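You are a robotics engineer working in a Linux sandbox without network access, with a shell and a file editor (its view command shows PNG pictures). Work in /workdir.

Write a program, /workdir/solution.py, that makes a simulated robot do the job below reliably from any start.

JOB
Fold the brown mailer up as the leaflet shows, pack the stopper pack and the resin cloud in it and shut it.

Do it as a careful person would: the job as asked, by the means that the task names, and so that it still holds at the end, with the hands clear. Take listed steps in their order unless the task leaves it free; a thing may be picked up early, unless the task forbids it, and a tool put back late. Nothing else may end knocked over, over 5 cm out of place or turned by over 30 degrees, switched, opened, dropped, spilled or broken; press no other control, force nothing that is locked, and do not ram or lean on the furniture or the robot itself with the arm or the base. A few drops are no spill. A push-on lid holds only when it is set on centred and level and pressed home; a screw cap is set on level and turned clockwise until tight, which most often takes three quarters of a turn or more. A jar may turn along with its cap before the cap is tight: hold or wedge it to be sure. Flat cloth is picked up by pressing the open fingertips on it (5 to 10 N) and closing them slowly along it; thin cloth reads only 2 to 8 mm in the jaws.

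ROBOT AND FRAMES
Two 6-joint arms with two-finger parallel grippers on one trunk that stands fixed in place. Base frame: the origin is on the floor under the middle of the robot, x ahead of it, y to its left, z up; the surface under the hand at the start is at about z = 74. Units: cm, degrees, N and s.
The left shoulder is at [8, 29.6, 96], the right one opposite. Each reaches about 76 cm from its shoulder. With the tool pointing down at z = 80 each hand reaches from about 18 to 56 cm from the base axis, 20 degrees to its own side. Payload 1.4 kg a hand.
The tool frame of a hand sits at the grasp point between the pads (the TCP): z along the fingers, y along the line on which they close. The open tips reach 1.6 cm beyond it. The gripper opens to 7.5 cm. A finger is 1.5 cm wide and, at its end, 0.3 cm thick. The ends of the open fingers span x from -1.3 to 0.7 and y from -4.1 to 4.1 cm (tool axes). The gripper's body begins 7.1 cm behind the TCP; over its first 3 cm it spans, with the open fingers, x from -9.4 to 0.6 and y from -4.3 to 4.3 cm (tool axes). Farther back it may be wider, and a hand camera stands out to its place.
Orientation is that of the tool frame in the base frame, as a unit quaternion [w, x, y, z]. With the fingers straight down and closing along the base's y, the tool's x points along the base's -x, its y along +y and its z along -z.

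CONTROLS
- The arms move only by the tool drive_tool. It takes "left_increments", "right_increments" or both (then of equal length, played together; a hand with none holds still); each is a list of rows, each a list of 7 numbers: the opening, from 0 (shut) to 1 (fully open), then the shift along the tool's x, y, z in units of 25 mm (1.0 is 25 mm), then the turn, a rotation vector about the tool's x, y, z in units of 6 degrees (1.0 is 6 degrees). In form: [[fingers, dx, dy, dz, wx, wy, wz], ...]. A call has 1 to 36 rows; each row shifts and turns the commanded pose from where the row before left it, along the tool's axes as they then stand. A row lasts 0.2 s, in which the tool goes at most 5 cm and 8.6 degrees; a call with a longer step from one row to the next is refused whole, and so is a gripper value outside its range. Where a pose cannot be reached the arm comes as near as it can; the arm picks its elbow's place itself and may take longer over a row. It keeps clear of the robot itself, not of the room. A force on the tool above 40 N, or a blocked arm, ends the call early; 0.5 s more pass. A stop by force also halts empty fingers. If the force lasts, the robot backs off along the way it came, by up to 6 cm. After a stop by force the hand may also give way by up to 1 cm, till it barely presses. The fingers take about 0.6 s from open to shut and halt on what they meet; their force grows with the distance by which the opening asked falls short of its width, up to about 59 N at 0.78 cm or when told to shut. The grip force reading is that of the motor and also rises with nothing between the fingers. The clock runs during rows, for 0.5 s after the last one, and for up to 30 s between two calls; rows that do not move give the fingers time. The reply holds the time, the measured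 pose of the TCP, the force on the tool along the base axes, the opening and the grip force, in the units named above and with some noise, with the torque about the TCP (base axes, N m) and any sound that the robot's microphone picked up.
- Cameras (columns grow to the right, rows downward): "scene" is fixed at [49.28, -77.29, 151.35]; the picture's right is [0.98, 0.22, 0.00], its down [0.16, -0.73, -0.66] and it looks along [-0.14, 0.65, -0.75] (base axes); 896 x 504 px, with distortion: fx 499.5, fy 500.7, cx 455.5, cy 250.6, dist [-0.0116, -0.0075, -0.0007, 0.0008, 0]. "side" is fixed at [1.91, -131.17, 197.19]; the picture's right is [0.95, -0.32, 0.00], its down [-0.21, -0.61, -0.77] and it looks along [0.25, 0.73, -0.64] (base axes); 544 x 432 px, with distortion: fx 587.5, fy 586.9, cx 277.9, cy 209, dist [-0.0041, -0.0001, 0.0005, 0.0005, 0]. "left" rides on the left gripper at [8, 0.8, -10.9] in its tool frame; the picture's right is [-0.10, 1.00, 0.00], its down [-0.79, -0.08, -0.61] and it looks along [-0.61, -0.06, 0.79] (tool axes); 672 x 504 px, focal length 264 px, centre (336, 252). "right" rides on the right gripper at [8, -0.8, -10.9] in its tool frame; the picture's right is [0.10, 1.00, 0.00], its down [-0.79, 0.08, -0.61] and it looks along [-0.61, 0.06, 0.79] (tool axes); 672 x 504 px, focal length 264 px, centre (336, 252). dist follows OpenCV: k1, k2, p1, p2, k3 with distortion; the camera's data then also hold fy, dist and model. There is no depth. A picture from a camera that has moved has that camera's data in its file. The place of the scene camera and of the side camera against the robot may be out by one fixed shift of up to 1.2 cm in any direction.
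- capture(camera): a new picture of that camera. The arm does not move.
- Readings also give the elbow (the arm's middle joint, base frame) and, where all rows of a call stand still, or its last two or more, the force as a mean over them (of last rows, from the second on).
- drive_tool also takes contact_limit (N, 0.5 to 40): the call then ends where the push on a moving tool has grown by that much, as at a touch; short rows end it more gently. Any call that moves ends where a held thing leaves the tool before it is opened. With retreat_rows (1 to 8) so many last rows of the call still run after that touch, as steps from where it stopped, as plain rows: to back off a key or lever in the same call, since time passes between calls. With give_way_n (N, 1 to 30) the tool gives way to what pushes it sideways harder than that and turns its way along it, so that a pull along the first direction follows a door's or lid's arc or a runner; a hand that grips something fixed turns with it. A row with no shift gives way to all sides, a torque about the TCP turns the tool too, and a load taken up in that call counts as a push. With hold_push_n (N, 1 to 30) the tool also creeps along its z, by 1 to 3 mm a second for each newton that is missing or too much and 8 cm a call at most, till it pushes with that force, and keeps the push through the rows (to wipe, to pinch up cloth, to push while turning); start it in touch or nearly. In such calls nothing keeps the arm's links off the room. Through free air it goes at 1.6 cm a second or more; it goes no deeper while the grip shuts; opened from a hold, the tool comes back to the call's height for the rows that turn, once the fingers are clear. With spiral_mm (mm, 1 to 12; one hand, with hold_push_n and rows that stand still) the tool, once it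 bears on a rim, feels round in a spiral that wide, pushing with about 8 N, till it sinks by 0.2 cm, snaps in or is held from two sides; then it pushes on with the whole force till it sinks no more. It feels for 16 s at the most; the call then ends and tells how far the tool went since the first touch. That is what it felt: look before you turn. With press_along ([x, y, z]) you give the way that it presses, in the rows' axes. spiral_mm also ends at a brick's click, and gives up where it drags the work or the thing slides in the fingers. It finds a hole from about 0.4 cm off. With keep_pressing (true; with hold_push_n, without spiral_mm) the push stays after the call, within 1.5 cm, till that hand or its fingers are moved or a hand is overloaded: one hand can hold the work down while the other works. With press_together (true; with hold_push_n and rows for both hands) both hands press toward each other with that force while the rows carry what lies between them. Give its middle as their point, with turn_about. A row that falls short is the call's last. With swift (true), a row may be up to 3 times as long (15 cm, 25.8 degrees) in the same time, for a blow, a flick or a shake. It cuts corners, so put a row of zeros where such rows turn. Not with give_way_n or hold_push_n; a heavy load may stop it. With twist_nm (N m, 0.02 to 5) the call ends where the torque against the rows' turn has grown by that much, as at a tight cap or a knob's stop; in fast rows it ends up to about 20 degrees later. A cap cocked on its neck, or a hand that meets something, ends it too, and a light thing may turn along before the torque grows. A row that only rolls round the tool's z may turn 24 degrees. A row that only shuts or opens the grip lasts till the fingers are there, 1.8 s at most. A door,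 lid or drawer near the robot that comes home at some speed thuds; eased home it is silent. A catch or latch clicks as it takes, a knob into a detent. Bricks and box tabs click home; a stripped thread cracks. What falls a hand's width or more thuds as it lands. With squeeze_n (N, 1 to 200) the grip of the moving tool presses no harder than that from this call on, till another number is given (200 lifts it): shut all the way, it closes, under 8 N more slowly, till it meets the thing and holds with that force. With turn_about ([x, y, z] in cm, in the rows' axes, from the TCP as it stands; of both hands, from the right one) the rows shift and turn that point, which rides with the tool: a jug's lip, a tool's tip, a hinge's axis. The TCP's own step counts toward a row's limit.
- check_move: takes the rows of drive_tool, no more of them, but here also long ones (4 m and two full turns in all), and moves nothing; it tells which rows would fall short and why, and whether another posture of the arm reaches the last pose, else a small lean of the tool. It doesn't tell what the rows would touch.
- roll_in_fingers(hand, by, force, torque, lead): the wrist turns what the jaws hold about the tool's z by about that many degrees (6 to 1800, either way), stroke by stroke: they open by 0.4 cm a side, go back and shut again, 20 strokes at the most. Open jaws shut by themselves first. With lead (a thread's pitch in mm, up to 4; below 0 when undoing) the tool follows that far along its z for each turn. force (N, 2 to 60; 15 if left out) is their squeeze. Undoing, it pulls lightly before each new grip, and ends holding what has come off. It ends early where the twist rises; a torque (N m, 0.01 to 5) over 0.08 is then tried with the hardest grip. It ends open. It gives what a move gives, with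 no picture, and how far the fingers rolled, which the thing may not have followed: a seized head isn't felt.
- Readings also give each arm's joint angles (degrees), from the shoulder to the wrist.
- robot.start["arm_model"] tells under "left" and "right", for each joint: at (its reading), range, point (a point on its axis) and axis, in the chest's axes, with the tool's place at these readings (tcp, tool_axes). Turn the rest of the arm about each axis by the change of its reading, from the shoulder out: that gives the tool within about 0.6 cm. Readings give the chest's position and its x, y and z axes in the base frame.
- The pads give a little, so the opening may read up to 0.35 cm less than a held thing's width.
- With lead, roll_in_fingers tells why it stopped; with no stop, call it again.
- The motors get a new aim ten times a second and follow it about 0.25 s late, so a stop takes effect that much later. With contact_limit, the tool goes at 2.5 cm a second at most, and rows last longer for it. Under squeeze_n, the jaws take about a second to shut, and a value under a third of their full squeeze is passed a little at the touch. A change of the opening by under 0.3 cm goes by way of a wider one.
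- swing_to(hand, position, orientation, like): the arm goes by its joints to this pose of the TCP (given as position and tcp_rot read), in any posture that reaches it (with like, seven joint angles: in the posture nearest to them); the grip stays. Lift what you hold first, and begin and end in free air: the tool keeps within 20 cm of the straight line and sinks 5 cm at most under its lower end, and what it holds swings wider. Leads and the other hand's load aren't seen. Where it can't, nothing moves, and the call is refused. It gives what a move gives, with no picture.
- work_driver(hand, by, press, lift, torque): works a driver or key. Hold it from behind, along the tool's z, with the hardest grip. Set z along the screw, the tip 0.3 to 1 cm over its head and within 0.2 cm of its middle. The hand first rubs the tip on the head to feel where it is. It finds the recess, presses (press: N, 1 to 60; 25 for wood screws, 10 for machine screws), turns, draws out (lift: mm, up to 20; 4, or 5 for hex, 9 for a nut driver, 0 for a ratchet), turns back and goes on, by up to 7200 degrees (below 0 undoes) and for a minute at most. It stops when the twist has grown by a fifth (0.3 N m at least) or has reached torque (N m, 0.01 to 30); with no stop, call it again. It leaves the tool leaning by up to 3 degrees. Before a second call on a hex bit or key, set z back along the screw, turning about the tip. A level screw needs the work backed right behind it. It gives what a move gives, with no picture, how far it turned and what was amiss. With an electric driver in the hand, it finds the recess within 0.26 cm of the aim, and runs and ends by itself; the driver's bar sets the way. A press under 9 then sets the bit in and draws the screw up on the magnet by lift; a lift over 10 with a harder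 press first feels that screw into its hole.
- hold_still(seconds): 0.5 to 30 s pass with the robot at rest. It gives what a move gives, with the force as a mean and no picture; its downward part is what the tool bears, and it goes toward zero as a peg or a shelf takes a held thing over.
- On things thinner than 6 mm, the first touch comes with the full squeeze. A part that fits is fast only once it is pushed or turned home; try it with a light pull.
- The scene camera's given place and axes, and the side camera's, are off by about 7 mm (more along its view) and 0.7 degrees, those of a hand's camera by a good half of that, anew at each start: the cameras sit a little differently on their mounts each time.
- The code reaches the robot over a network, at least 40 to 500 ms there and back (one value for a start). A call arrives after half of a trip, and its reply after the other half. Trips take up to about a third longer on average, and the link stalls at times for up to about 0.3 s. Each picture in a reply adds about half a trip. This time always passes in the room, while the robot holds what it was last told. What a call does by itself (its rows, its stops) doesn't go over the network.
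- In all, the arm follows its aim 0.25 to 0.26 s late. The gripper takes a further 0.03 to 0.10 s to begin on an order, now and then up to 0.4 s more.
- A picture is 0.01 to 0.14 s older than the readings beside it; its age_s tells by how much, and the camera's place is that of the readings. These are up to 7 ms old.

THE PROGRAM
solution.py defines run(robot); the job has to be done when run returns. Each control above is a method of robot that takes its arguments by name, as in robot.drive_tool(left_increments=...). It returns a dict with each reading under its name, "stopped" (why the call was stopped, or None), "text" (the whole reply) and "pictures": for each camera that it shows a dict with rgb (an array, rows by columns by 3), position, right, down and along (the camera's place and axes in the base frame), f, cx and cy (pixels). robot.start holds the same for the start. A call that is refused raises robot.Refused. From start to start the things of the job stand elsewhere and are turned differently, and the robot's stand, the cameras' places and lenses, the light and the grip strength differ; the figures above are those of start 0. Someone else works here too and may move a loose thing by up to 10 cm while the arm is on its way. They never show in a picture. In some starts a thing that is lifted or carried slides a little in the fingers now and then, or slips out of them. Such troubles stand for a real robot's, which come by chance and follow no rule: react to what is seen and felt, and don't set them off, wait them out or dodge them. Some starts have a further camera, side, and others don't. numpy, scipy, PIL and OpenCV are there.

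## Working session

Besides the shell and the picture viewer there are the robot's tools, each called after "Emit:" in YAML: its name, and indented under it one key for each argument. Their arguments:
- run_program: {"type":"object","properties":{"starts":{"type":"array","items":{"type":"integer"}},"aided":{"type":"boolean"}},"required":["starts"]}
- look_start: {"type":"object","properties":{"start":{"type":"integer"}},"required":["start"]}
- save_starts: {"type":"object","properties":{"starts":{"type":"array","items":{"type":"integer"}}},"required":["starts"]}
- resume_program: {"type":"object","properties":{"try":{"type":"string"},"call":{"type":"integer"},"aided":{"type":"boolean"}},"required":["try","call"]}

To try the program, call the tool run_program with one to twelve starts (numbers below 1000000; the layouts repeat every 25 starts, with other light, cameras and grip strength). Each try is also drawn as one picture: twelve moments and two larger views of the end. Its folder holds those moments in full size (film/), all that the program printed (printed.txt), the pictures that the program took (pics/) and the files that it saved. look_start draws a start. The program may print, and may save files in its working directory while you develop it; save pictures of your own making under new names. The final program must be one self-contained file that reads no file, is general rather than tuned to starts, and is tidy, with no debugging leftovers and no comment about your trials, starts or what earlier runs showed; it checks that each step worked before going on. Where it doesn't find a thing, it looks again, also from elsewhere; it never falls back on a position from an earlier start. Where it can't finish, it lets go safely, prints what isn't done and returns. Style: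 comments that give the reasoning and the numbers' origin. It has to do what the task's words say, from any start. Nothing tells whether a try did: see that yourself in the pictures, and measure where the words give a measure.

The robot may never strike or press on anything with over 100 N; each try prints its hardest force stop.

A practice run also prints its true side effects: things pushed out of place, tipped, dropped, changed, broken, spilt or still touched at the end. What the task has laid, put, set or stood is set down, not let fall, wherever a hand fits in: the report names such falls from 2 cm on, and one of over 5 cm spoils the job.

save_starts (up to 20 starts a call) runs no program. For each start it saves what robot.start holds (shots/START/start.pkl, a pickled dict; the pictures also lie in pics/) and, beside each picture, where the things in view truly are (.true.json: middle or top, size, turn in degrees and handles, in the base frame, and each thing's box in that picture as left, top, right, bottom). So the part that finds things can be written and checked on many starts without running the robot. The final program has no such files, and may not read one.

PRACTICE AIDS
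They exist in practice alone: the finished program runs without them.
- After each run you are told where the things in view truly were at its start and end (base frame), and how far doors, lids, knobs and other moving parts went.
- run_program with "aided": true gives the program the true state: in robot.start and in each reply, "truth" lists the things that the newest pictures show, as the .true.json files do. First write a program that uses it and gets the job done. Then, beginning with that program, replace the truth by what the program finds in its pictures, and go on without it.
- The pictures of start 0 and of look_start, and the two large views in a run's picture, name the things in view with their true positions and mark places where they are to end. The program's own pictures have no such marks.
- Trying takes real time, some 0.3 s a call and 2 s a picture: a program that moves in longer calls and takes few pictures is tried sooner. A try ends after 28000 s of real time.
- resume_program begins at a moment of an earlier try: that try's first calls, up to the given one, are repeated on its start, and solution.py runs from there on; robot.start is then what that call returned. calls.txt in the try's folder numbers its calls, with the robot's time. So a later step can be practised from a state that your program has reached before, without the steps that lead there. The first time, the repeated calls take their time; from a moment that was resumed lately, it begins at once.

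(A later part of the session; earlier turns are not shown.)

Emit:
run_program:
  starts: [2,3,23]
  aided: true

```text
start 2: the program ran to its end; ended at 481 s after 191 calls; force stops 0; side effects: mailer lid is still touched; mailer left dust is still touched; picture: runs/065_start2/film.png
truly, at the start (base frame, cm): brown mailer middle [47.2, -2.8, 74.2], turned -55.0 degrees; stopper pack middle [42.5, -36.8, 75.0], turned 175.0 degrees; brown mailer inside top [47.5, -2.6, 74.3], turned -55.0 degrees; resin cloud middle [41.0, 30.4, 74.9], turned -33.0 degrees; brown mailer left inner wall middle [36.3, 12.6, 74.2], turned to -0.0 degrees (shut 90.0, open 0.0); brown mailer left wall top middle [38.3, 9.8, 74.2], turned to -0.0 degrees (shut 90.0, open 0.0); brown mailer left outer wall middle [40.3, 7.0, 74.2], turned to 0.0 degrees (shut 90.0, open 0.0); brown mailer left front ear middle [34.4, 1.3, 74.2], turned to -0.0 degrees (shut 90.0, open 0.0); brown mailer left back ear middle [47.7, 10.7, 74.2], turned to -0.0 degrees (shut 90.0, open 0.0); brown mailer front wall middle [40.5, -7.6, 74.2], turned to -0.0 degrees (shut 90.0, open 0.0); brown mailer left lid wing middle [54.9, 14.8, 74.2], turned to -0.0 degrees (shut 90.0, open 0.0); brown mailer back wall middle [54.0, 2.0, 74.2], turned to -0.0 degrees (shut 90.0, open 0.0); brown mailer right front ear middle [46.7, -16.3, 74.2], turned to -0.0 degrees (shut 90.0, open 0.0); brown mailer lid middle [60.7, 6.7, 74.2], turned to -0.0 degrees (shut 90.0, open 0.0); brown mailer right outer wall middle [54.1, -12.6, 74.2], turned to 0.0 degrees (shut 90.0, open 0.0); brown mailer right wall top middle [56.1, -15.5, 74.2], turned to -0.0 degrees (shut 90.0, open 0.0)
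truly, at the end (base frame, cm): brown mailer middle [49.7, -0.6, 74.2], turned -79.0 degrees; stopper pack middle [42.5, -36.8, 75.0], turned 175.0 degrees; brown mailer inside top [50.1, -0.5, 74.3], turned -79.0 degrees; resin cloud middle [40.8, 37.5, 74.9], turned 12.0 degrees; brown mailer left lid wing middle [52.6, 10.1, 85.5], turned to -2.1 degrees (shut 90.0, open 0.0); brown mailer lid middle [54.4, 0.3, 85.5], turned to 0.4 degrees (shut 90.0, open 0.0); brown mailer left back ear middle [52.9, 10.9, 77.2], turned to -5.5 degrees (shut 90.0, open 0.0); brown mailer tuck flap middle [54.0, 0.2, 93.2], turned to 0.0 degrees (shut 90.0, open 0.0); brown mailer back wall middle [54.7, 0.3, 77.3], turned to 92.0 degrees (shut 90.0, open 0.0); brown mailer right lid wing middle [56.2, -9.6, 85.4], turned to 1.1 degrees (shut 90.0, open 0.0); brown mailer left outer wall middle [47.5, 11.2, 74.2], turned to 0.2 degrees (shut 90.0, open 0.0); brown mailer right front ear middle [46.4, -12.2, 77.1], turned to 0.5 degrees (shut 90.0, open 0.0); brown mailer left front ear middle [42.3, 8.9, 77.2], turned to -0.9 degrees (shut 90.0, open 0.0); brown mailer right inner wall middle [53.3, -19.1, 74.3], turned to 0.8 degrees (shut 90.0, open 0.0); brown mailer right wall top middle [52.7, -15.8, 74.2], turned to 1.1 degrees (shut 90.0, open 0.0); brown mailer left wall top middle [46.8, 14.6, 74.2], turned to -0.0 degrees (shut 90.0, open 0.0)
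truly, parts that move: brown mailer left inner wall turns from 90 (shut) to 0 (open) degrees: -0 at the start, -0 to -0 on the way, -0 at the end; brown mailer left wall top turns from 90 (shut) to 0 (open) degrees: -0 at the start, -0 to -0 on the way, -0 at the end; brown mailer left outer wall turns from 90 (shut) to 0 (open) degrees: 0 at the start, 0 to 0.4 on the way, 0.2 at the end; brown mailer left front ear turns from 90 (shut) to 0 (open) degrees: -0 at the start, -8.4 to 0.1 on the way, -0.9 at the end; brown mailer left back ear turns from 90 (shut) to 0 (open) degrees: -0 at the start, -18.3 to 17.8 on the way, -5.5 at the end; brown mailer front wall turns from 90 (shut) to 0 (open) degrees: -0 at the start, -0 to 140.5 on the way, 107.1 at the end; brown mailer left lid wing turns from 90 (shut) to 0 (open) degrees: -0 at the start, -2.7 to 2.1 on the way, -2.1 at the end; brown mailer back wall turns from 90 (shut) to 0 (open) degrees: -0 at the start, -0.3 to 139.6 on the way, 92 at the end

start 3: the program ran to its end; ended at 666 s after 297 calls; force stops 0; side effects: mailer lid is still touched; mailer left dust is still touched; picture: runs/065_start3/film.png
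truly, at the start (base frame, cm): brown mailer middle [41.8, 30.9, 74.1], turned -25.0 degrees; stopper pack middle [54.5, 6.9, 75.0], turned 42.0 degrees; brown mailer inside top [41.9, 31.3, 74.3], turned -25.0 degrees; resin cloud middle [15.2, 49.8, 74.9], turned -90.0 degrees; brown mailer left inner wall middle [24.7, 39.1, 74.1], turned to -0.0 degrees (shut 90.0, open 0.0); brown mailer left lid wing middle [39.8, 50.1, 74.1], turned to 0.0 degrees (shut 90.0, open 0.0); brown mailer left back ear middle [35.5, 42.9, 74.1], turned to 0.0 degrees (shut 90.0, open 0.0); brown mailer left wall top middle [27.8, 37.6, 74.1], turned to -0.0 degrees (shut 90.0, open 0.0); brown mailer left outer wall middle [30.9, 36.1, 74.1], turned to -0.0 degrees (shut 90.0, open 0.0); brown mailer lid middle [48.8, 45.8, 74.1], turned to -0.0 degrees (shut 90.0, open 0.0); brown mailer tuck flap middle [52.2, 52.8, 74.1], turned to -0.0 degrees (shut 90.0, open 0.0); brown mailer left front ear middle [28.5, 28.2, 74.1], turned to -0.0 degrees (shut 90.0, open 0.0); brown mailer back wall middle [45.3, 38.4, 74.1], turned to -0.0 degrees (shut 90.0, open 0.0)
truly, at the end (base frame, cm): brown mailer middle [45.3, 15.9, 74.2], turned -79.0 degrees; stopper pack middle [28.3, 51.8, 75.0], turned 9.0 degrees; brown mailer inside top [45.6, 16.0, 74.4], turned -79.0 degrees; resin cloud middle [14.9, 49.9, 74.9], turned -42.0 degrees; brown mailer left lid wing middle [48.1, 26.6, 85.6], turned to -2.0 degrees (shut 90.0, open 0.0); brown mailer lid middle [49.9, 16.8, 85.6], turned to -0.5 degrees (shut 90.0, open 0.0); brown mailer left back ear middle [48.5, 27.4, 77.4], turned to -7.8 degrees (shut 90.0, open 0.0); brown mailer tuck flap middle [49.7, 16.7, 93.4], turned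 to 0.1 degrees (shut 90.0, open 0.0); brown mailer back wall middle [50.2, 16.8, 77.5], turned to 91.3 degrees (shut 90.0, open 0.0); brown mailer right lid wing middle [51.8, 6.9, 85.6], turned to 1.1 degrees (shut 90.0, open 0.0); brown mailer left outer wall middle [43.0, 27.7, 74.3], turned to 0.1 degrees (shut 90.0, open 0.0); brown mailer left front ear middle [37.8, 25.4, 77.2], turned to -0.9 degrees (shut 90.0, open 0.0); brown mailer right front ear middle [41.9, 4.3, 77.1], turned to 0.4 degrees (shut 90.0, open 0.0); brown mailer right inner wall middle [48.8, -2.7, 74.3], turned to 0.8 degrees (shut 90.0, open 0.0); brown mailer left wall top middle [42.4, 31.1, 74.3], turned to -0.0 degrees (shut 90.0, open 0.0); brown mailer right wall top middle [48.1, 0.7, 74.2], turned to 0.9 degrees (shut 90.0, open 0.0)
truly, parts that move: brown mailer left inner wall turns from 90 (shut) to 0 (open) degrees: -0 at the start, -0 to 0.6 on the way, 0.3 at the end; brown mailer left lid wing turns from 90 (shut) to 0 (open) degrees: 0 at the start, -2.6 to 1.5 on the way, -2 at the end; brown mailer left back ear turns from 90 (shut) to 0 (open) degrees: 0 at the start, -20.5 to 16.2 on the way, -7.8 at the end; brown mailer left wall top turns from 90 (shut) to 0 (open) degrees: -0 at the start, -0.4 to 0.5 on the way, -0 at the end; brown mailer left outer wall turns from 90 (shut) to 0 (open) degrees: -0 at the start, -0.1 to 3 on the way, 0.1 at the end; brown mailer lid turns from 90 (shut) to 0 (open) degrees: -0 at the start, -0.6 to 2.3 on the way, -0.5 at the end; brown mailer tuck flap turns from 90 (shut) to 0 (open) degrees: -0 at the start, -0 to 0.2 on the way, 0.1 at the end; brown mailer left front ear turns from 90 (shut) to 0 (open) degrees: -0 at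 the start, -12.8 to -0 on the way, -0.9 at the end

start 23: the program ran to its end; ended at 661 s after 258 calls; force stops 0; side effects: mailer lid is still touched; mailer left dust is still touched; picture: runs/065_start23/film.png
truly, at the start (base frame, cm): brown mailer middle [35.9, -6.6, 74.1], turned -93.0 degrees; stopper pack middle [43.8, -29.9, 75.0], turned 86.0 degrees; brown mailer inside top [36.3, -6.6, 74.3], turned -93.0 degrees; resin cloud middle [40.7, 27.0, 74.9], turned -55.0 degrees; brown mailer left front ear middle [28.3, 4.6, 74.1], turned to -0.0 degrees (shut 90.0, open 0.0); brown mailer left wall top middle [36.7, 8.9, 74.1], turned to -0.0 degrees (shut 90.0, open 0.0); brown mailer left outer wall middle [36.5, 5.4, 74.1], turned to -0.0 degrees (shut 90.0, open 0.0); brown mailer left inner wall middle [36.9, 12.3, 74.1], turned to -0.0 degrees (shut 90.0, open 0.0); brown mailer right front ear middle [27.3, -16.9, 74.1], turned to -0.0 degrees (shut 90.0, open 0.0); brown mailer right outer wall middle [35.3, -18.5, 74.1], turned to -0.0 degrees (shut 90.0, open 0.0); brown mailer right wall top middle [35.2, -22.0, 74.1], turned to -0.0 degrees (shut 90.0, open 0.0); brown mailer front wall middle [27.7, -6.1, 74.1], turned to 0.0 degrees (shut 90.0, open 0.0); brown mailer right inner wall middle [35.0, -25.4, 74.1], turned to -0.0 degrees (shut 90.0, open 0.0); brown mailer right back ear middle [43.5, -17.7, 74.1], turned to 0.0 degrees (shut 90.0, open 0.0); brown mailer left back ear middle [44.6, 3.8, 74.1], turned to 0.0 degrees (shut 90.0, open 0.0); brown mailer back wall middle [44.2, -7.0, 74.1], turned to -0.0 degrees (shut 90.0, open 0.0)
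truly, at the end (base frame, cm): brown mailer middle [42.4, 5.9, 74.1], turned -68.0 degrees; stopper pack middle [52.9, -39.3, 75.0], turned -12.0 degrees; brown mailer inside top [42.7, 6.1, 74.3], turned -68.0 degrees; resin cloud middle [51.0, 34.2, 74.9], turned 5.0 degrees; brown mailer left lid wing middle [43.1, 17.0, 85.4], turned to -2.5 degrees (shut 90.0, open 0.0); brown mailer lid middle [46.7, 7.6, 85.4], turned to 0.8 degrees (shut 90.0, open 0.0); brown mailer left back ear middle [43.2, 17.8, 77.2], turned to -3.4 degrees (shut 90.0, open 0.0); brown mailer tuck flap middle [46.3, 7.5, 93.2], turned to 0.0 degrees (shut 90.0, open 0.0); brown mailer back wall middle [47.0, 7.8, 77.3], turned to 92.1 degrees (shut 90.0, open 0.0); brown mailer right lid wing middle [50.3, -1.7, 85.4], turned to 1.1 degrees (shut 90.0, open 0.0); brown mailer left outer wall middle [37.9, 17.1, 74.2], turned to 0.4 degrees (shut 90.0, open 0.0); brown mailer left front ear middle [33.3, 13.9, 77.1], turned to -1.1 degrees (shut 90.0, open 0.0); brown mailer right front ear middle [41.3, -6.1, 77.1], turned to 2.5 degrees (shut 90.0, open 0.0); brown mailer right inner wall middle [49.3, -11.6, 74.3], turned to 0.8 degrees (shut 90.0, open 0.0); brown mailer left wall top middle [36.7, 20.3, 74.2], turned to -0.2 degrees (shut 90.0, open 0.0); brown mailer right wall top middle [48.1, -8.5, 74.2], turned to 1.1 degrees (shut 90.0, open 0.0)
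truly, parts that move: brown mailer left front ear turns from 90 (shut) to 0 (open) degrees: -0 at the start, -10 to 0.1 on the way, -1.1 at the end; brown mailer left wall top turns from 90 (shut) to 0 (open) degrees: -0 at the start, -0.6 to -0 on the way, -0.2 at the end; brown mailer left outer wall turns from 90 (shut) to 0 (open) degrees: -0 at the start, -0.5 to 1 on the way, 0.4 at the end; brown mailer left inner wall turns from 90 (shut) to 0 (open) degrees: -0 at the start, -0 to 0.6 on the way, 0.2 at the end; brown mailer right front ear turns from 90 (shut) to 0 (open) degrees: -0 at the start, -10 to 6.4 on the way, 2.5 at the end; brown mailer right outer wall turns from 90 (shut) to 0 (open) degrees: -0 at the start, -2.1 to 2.6 on the way, 0.1 at the end; brown mailer right wall top turns from 90 (shut) to 0 (open) degrees: -0 at the start, -0.1 to 1.8 on the way, 1.1 at the end; brown mailer front wall turns from 90 (shut) to 0 (open) degrees: 0 at the start, 0 to 141.3 on the way, 106.4 at the end
```

```bash
cd /workdir; sed -i "s/elif l.startswith(('route','slide','in box'))/elif l.startswith('slide'): o.append('S')\n        elif l.startswith(('route','in box'))/; s/elif l.startswith('grip'): /elif l.startswith('grip to'): pass\n        elif 'leant' in l or 'blocked' in l: o.append('LEANT')\n        elif l.startswith('grip'): /" brief; ./brief 65
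```

```text
2: @survey:35 gc27 @clear:49 S 25(23) lost 83(84) @front:94 82(81) @back:127 83(75?) 7(1) 79(0) 82(0) 80(0) FAILED earsR the crease 'front_earR' does not stay folded
3: @survey:35 gp22 gc8 @clear:63 S reloc S S S S S S S 31(29) lost 84(85) @front:200 81(81) @back:233 91(82?) 87(1) 81(0) 78(0) 82(0) FAILED earsR the crease 'front_earR' does not stay folded
23: @survey:35 gp17 gp15 gc25 @clear:65 S reloc S reloc S S S 22(20) lost 84(84) @front:161 81(81) @back:194 LEANT 82(75?) 82(1) 84(2) 83(2) 84(2) FAILED earsR the crease 'front_earR' does not stay folded
```

```bash
cd /workdir && ls && wc -l src/* && cat src/h_paths.py
```

```text
__pycache__
brief
clr.py
dev.py
dry
drys
ed.py
exp
last
lg
ll
log.txt
mk
mont
mvs
pics
runs
shots
show
sim
sm
solution.py
src
src_v1
src_v2
src_v3
start0
t.py
t2.py
v
  183 src/a_base.py
   37 src/b_cam.py
  151 src/c_model.py
  215 src/d_fit.py
  118 src/e_state.py
  154 src/f_rig.py
  119 src/g_find.py
  248 src/h_paths.py
  285 src/i_bench.py
  186 src/j_items.py
  329 src/k_fold.py
   45 src/l_run.py
 2070 total


SIDE = {"left": -1, "right": 1}
OTHER = {"left": "right", "right": "left"}
LETTER = {"left": "L", "right": "R"}
CORNER = vec(0.5, 0, 1.6)  # the corner of the tips that is lowest when the tool leans over its camera


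class Stop(NamedTuple):
    """A waypoint of the right hand in the box frame: the tool's point at p, pressing down (N)."""

    p: np.ndarray
    R: np.ndarray
    gap: float = 0.0
    point: np.ndarray = TIP
    press: float = 0.0

    def shifted(self, *by):
        return self._replace(p=np.add(self.p, by))

    def backed(self, by):
        return self.shifted(*-by * self.R[:, 2])

    def opened(self, gap):
        return self._replace(gap=gap)

    def pressing(self, press):
        return self._replace(press=press)

    def folded(self, panel, **angles):
        """Carried along with a panel as the creases turn by these angles."""
        T = panel_poses(angles)[panel]
        return self._replace(p=apply(T, self.p), R=T[:3, :3] @ self.R)

    def tipped(self, u, by):
        """Carried along as the box is tipped about a line on the table, at u."""
        return self._replace(p=(u, 0, 0) + ry(by) @ (self.p - (u, 0, 0)), R=ry(by) @ self.R)

    def pose(self, hand, box):
        """The pose to command, mirrored for the left hand."""
        s = SIDE[hand]
        T = box @ np.diag((s, 1, 1, 1)) @ tip_at(self.p, self.R, self.point) @ np.diag((1, s, 1, 1))
        return pushing(hand, T, -self.press * UP, self.point * (1, s, 1)) if self.press else T


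def on(panel, u, v, z=0.0, **angles):
    """Where a point of the flat blank gets to when it is folded."""
    return apply(panel_poses(angles)[panel], (u, v, z))


def finger(side, gap):
    """The tip of the finger on one side of the tool's y."""
    return TIP + (0, side * max(gap, BOARD) / 2, 0)


def inward(turn, tilt, roll=0):
    """The tool tilted toward the box, its tail turned and its camera rolled toward the front."""
    return facing(lean(180 - turn, tilt), lean(-turn, 90)) @ rz(roll)


def forward(tilt):
    """The tool tilted toward the lid, closing along the box."""
    return facing(lean(90, tilt), (0, -1, 0))


STAND_OFF = Stop(vec(17, -3, 13), inward(10, 50), FULL_GAP)  # clear of an unfolded wing
WALL_LOOKOUT = Stop(vec(17, 2, 10), inward(0, 35), 4.5)
HOLD = 30
LID_LOOKOUT = Stop(vec(16, -2, 24), inward(10, 52), FULL_GAP)
HOLD_DOWN = Stop(vec(19.5, -1.5, 0.2), forward(28), 0, CORNER, 12)


class Prise:
    """One fingertip stands inside the front wall's crease, the other catches its edge, and the hand rocks over."""

    WIDTH = 6.25
    LOOKOUT = Stop(vec(8, -6, 8), inward(10, 15), FULL_GAP)

    def __init__(self, angle=0):
        span, self.height = self.WIDTH * cosd(angle), self.WIDTH * sind(angle)
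        self.gap = min(FULL_GAP, span + 1.4)
        self.v = self.gap - span - 5.65
        self.closing = self.gap - span + 0.1  # brings the inner tip just up to the crease
        self.down = self.at(-3.5, 0)

    def at(self, angle, closed, press=0):
        gap = self.gap - closed
        p = vec(6, self.v - 0.5 * closed, 0.25 - 0.3 * sind(max(angle, 0)))
        return Stop(p, rx(-angle) @ inward(0, 0), gap, finger(-1, gap), press)

    def standing(self, share):
        """Pressing on both tips while they close. At a lean of about 2 degrees, which this sweeps
        through, the outer one is on the table and the inner one on the board."""
        s = self.at(-3.5 + 2.3 * share, share * self.closing)
        return Stop(s.p + s.R @ (TIP - s.point), s.R, s.gap, TIP, 17)

    def rocked(self, angle):
        return self.at(angle, self.closing, 21).opened(self.WIDTH - 0.8)


def front_grip(angle=90, gap=0, u=4.8, tilt=40):
    """The jaws on the front wall, the outer finger lying against it, leaving room for the other hand."""
    upright = Stop(vec(u, -5.15 + max(gap - BOARD, 0) / 2, 4.3), inward(0, tilt), gap)
    return upright.folded("front", front=angle - 90)


def front_bend(angle=90, gap=0):
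    """The grip for bending that wall, just beside its thumb notch."""
    return front_grip(angle, gap, 2.4, 20)


def front_scoop(angle, gap):
    """The outer finger under the low front wall; leaning further than for 50 degrees, the wrist meets the robot."""
    return front_bend(50, gap).shifted(*on("front", 0, -11.4, front=angle) - on("front", 0, -11.4, front=50))


def back_grip(angle, gap=0):
    """The jaws on a back ear. Bending the ear a little keeps the wrist off the table and in range."""
    bent = np.interp(angle, (30, 60, 90, 146), (27, 8, 0, -20))
    flat = Stop(vec(10.9, 8.8, BOARD / 2), facing(lean(213, 90), (0, -1, 0)), gap)
    return flat.folded("back_earR", back=angle, back_earR=bent)


def tipping(hand, share):
    """The holder tips the blank about the end of its side by 10 degrees, which lifts the far back ear by 5 cm."""
    return {hand: back_grip(45 - 15 * share).shifted(0, 0.5 * share, 3.2 * share),
            OTHER[hand]: front_grip().tipped(21.9, 10 * share)}


def lid_grip(angle=90, gap=0):
    """The jaws across a wing onto the lid, whose crease is still stiff, so that they hold the back wall."""
    return Stop(vec(6.8, 15.65, BOARD / 2), facing(lean(210, 90), (0, -1, 0)), gap).folded("lid", back=angle + 1)


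def front_push(most, angle, press):
    """Past the most that the wrist turns, the jaws open a little and the upper finger pushes the wall on."""
    R, play = front_bend(most).R, 2.5 * sind(angle - most)  # the wall reaches 2.5 cm in between the fingers
    return Stop(front_bend(angle).p, R, BOARD + play, TIP + (0, np.sign(R[2, 1]) * play / 2, 0), press)


def ear_push(wall, angle):
    """The shut tips behind an ear; low on the back ear, so as to pass under the wing."""
    if wall == "front":
        return Stop(on("front_earR", 11.8, -8.0, -0.45, front=90, front_earR=angle), inward(0, 43))
    p = on("back_earR", 11.9, 6.3, -0.45, back=86, back_earR=angle)
    p[2] = np.interp(angle, (30, 80, 150), (1.6, 1.4, 0.75))
    return Stop(p, inward(np.interp(angle, (0, 150), (20, 38)), 56, 90))


def side_stroke(total, tilt=45, gap=None):
    """The inner fingertip near the inner wall's end, with the side folded this far in all.

    It slides toward that end as the wall comes down, which pulls the narrow top level.
    Without a gap given, the other finger stands just outside the outer wall."""
    def way(a):
        return vec(cosd(a), 0, sind(a))

    outer, top = min(total, 90), min(total, np.interp(total, (230, 260), (180, 165)))
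    end = vec(8.84, -1, BOARD / 2) + 6.3 * way(outer) + 0.67 * way(top) + 6.2 * way(total)
    spare = np.interp(total, (45, 90, 180, 255), (1.6, 2.6, 2.9, 1.4))
    p = end - spare * way(max(total, 45)) + 0.15 * way(max(total, 45) - 90)
    if gap is None:
        gap = min((9.05 - p[0]) / cosd(tilt), FULL_GAP)
    return Stop(p, ry(tilt) @ forward(28), gap, TIP + (0, gap / 2, 0))


SIDE_SCOOP = [side_stroke(9, 45, 0).shifted(*d) for d in ((4.5, 0, 1.5), (3, 0, 0), (-0.3, 0, 0))]
SIDE_ROLL = {a[0]: side_stroke(*a) for a in (
    (25, 45, 0), (35, 45, 0), (45, 45, 0), (55, 45, 0), (67, 45, 3), (78, 45, 6), (90, 45, 7.5), (110, 45, 7.5),
    (130, 45, 7.5), (150, 45), (170, 40), (190, 25), (205, 13), (225, 4), (240, 0), (255, 0))}


def side_pinch(z, roll=0, gap=0):
    """The jaws astride the doubled side wall."""
    return Stop(vec(8.5, -1, z), ry(roll) @ forward(28), gap)


def wing_grip(angle, gap=0):
    """The jaws on a wing. Past 80 degrees the outer finger alone pushes on, and the lid gives way."""
    give = np.interp(angle, (90, 110, 140, 178), (0, 0.4, 1.3, 2.4))
    p = on("wingR", 11.0, 15.9, back=87, wingR=angle) + (0, give, 0)
    return Stop(p, rx(-3) @ inward(min(angle, 80), 60), gap, finger(-1, gap))


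WING_PUSH = [wing_grip(a, gap) for a, gap in ((85, 0.8), (92, 1.5), (100, 2.2))] + [
    wing_grip(a, 2.6) for a in np.linspace(110, 178, 6)]


def wing_pinch(u, v, gap):
    """One finger behind the lid, the other at (u, v) before the wing."""
    return Stop(vec(u, v, 13), rx(-2) @ inward(0, 58), gap, finger(1, gap))


def tuck_grip(angle, gap=0, press=0):
    """The jaws on the tuck flap of the upright lid; pressing down keeps the box from tipping."""
    wrist = np.interp(angle, (3, 80, 130), (3, 80, 65))
    return Stop(on("tuck", 0, 24.8, back=88, lid=2, tuck=angle), rx(wrist) @ inward(0, 42), gap, finger(-1, gap), press)


def lid_fork(lid, tuck, wrist, press=4, wider=0):
    """The jaws astride the lid's front corner, one tip on the tuck flap and the other on the lid."""
    hinge, corner = (on("lid", 0, v, back=89, lid=lid) for v in (11.45, 21.43))
    p = on("tuck", 0, 25.0, back=89, lid=lid, tuck=tuck)
    R, up = rx(wrist) @ inward(0, 45), rx(wrist) @ UP
    on_lid = corner + (hinge - corner) * np.clip((p - corner) @ up / ((hinge - corner) @ up), 0, 1)
    gap = min((p - on_lid) @ R[:, 1] + wider, FULL_GAP)
    return Stop(p, R, gap, finger(1, gap), press)


def lid_press(lid, wrist=10, press=3):
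    """The rear fingertip on the lid, the other one out before the front wall."""
    return Stop(on("lid", 0, 18.0, back=89, lid=lid), rx(wrist) @ inward(0, 45), 5, finger(-1, 5), press)


def together(hand, stops, other=None):
    """Pairs of waypoints for a working hand and the one that holds the box meanwhile."""
    return [{hand: s, OTHER[hand]: other} if other else {hand: s} for s in stops]


def scoop_work(hand):
    return together(hand, [front_scoop(20, 3).backed(2.8)], HOLD_DOWN)


def prise_work(hand):
    return together(hand, [Prise().at(42, 1.5), Prise().down]) + scoop_work(hand)


def front_work(hand):
    return together(hand, [front_bend(138), front_bend(90)])


def back_work(hand):
    return [{hand: back_grip(132)}, tipping(hand, 1), tipping(hand, 0), {hand: tipping(hand, 1)[hand].backed(5.5)}]


def side_work(hand):
    ears = [ear_push(wall, a) for wall in ("back", "front") for a in (-28, 150)]
    return together(hand, ears + SIDE_SCOOP[:2] + [SIDE_ROLL[a] for a in (45, 90, 150, 190, 255)] + [STAND_OFF], lid_grip())


def wing_work(hand):
    stops = [wing_grip(0).backed(6), wing_grip(80), WING_PUSH[-1], wing_pinch(14, 2.7, 6), wing_pinch(4.4, 5, 1)]
    return together(hand, stops + [STAND_OFF], front_grip())


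def lid_work(hand):
    return together(hand, [tuck_grip(80, 0, 9), tuck_grip(-10).shifted(0, 0, 4.5), lid_fork(60, 120, 30),
                           lid_press(92), LID_LOOKOUT])
```

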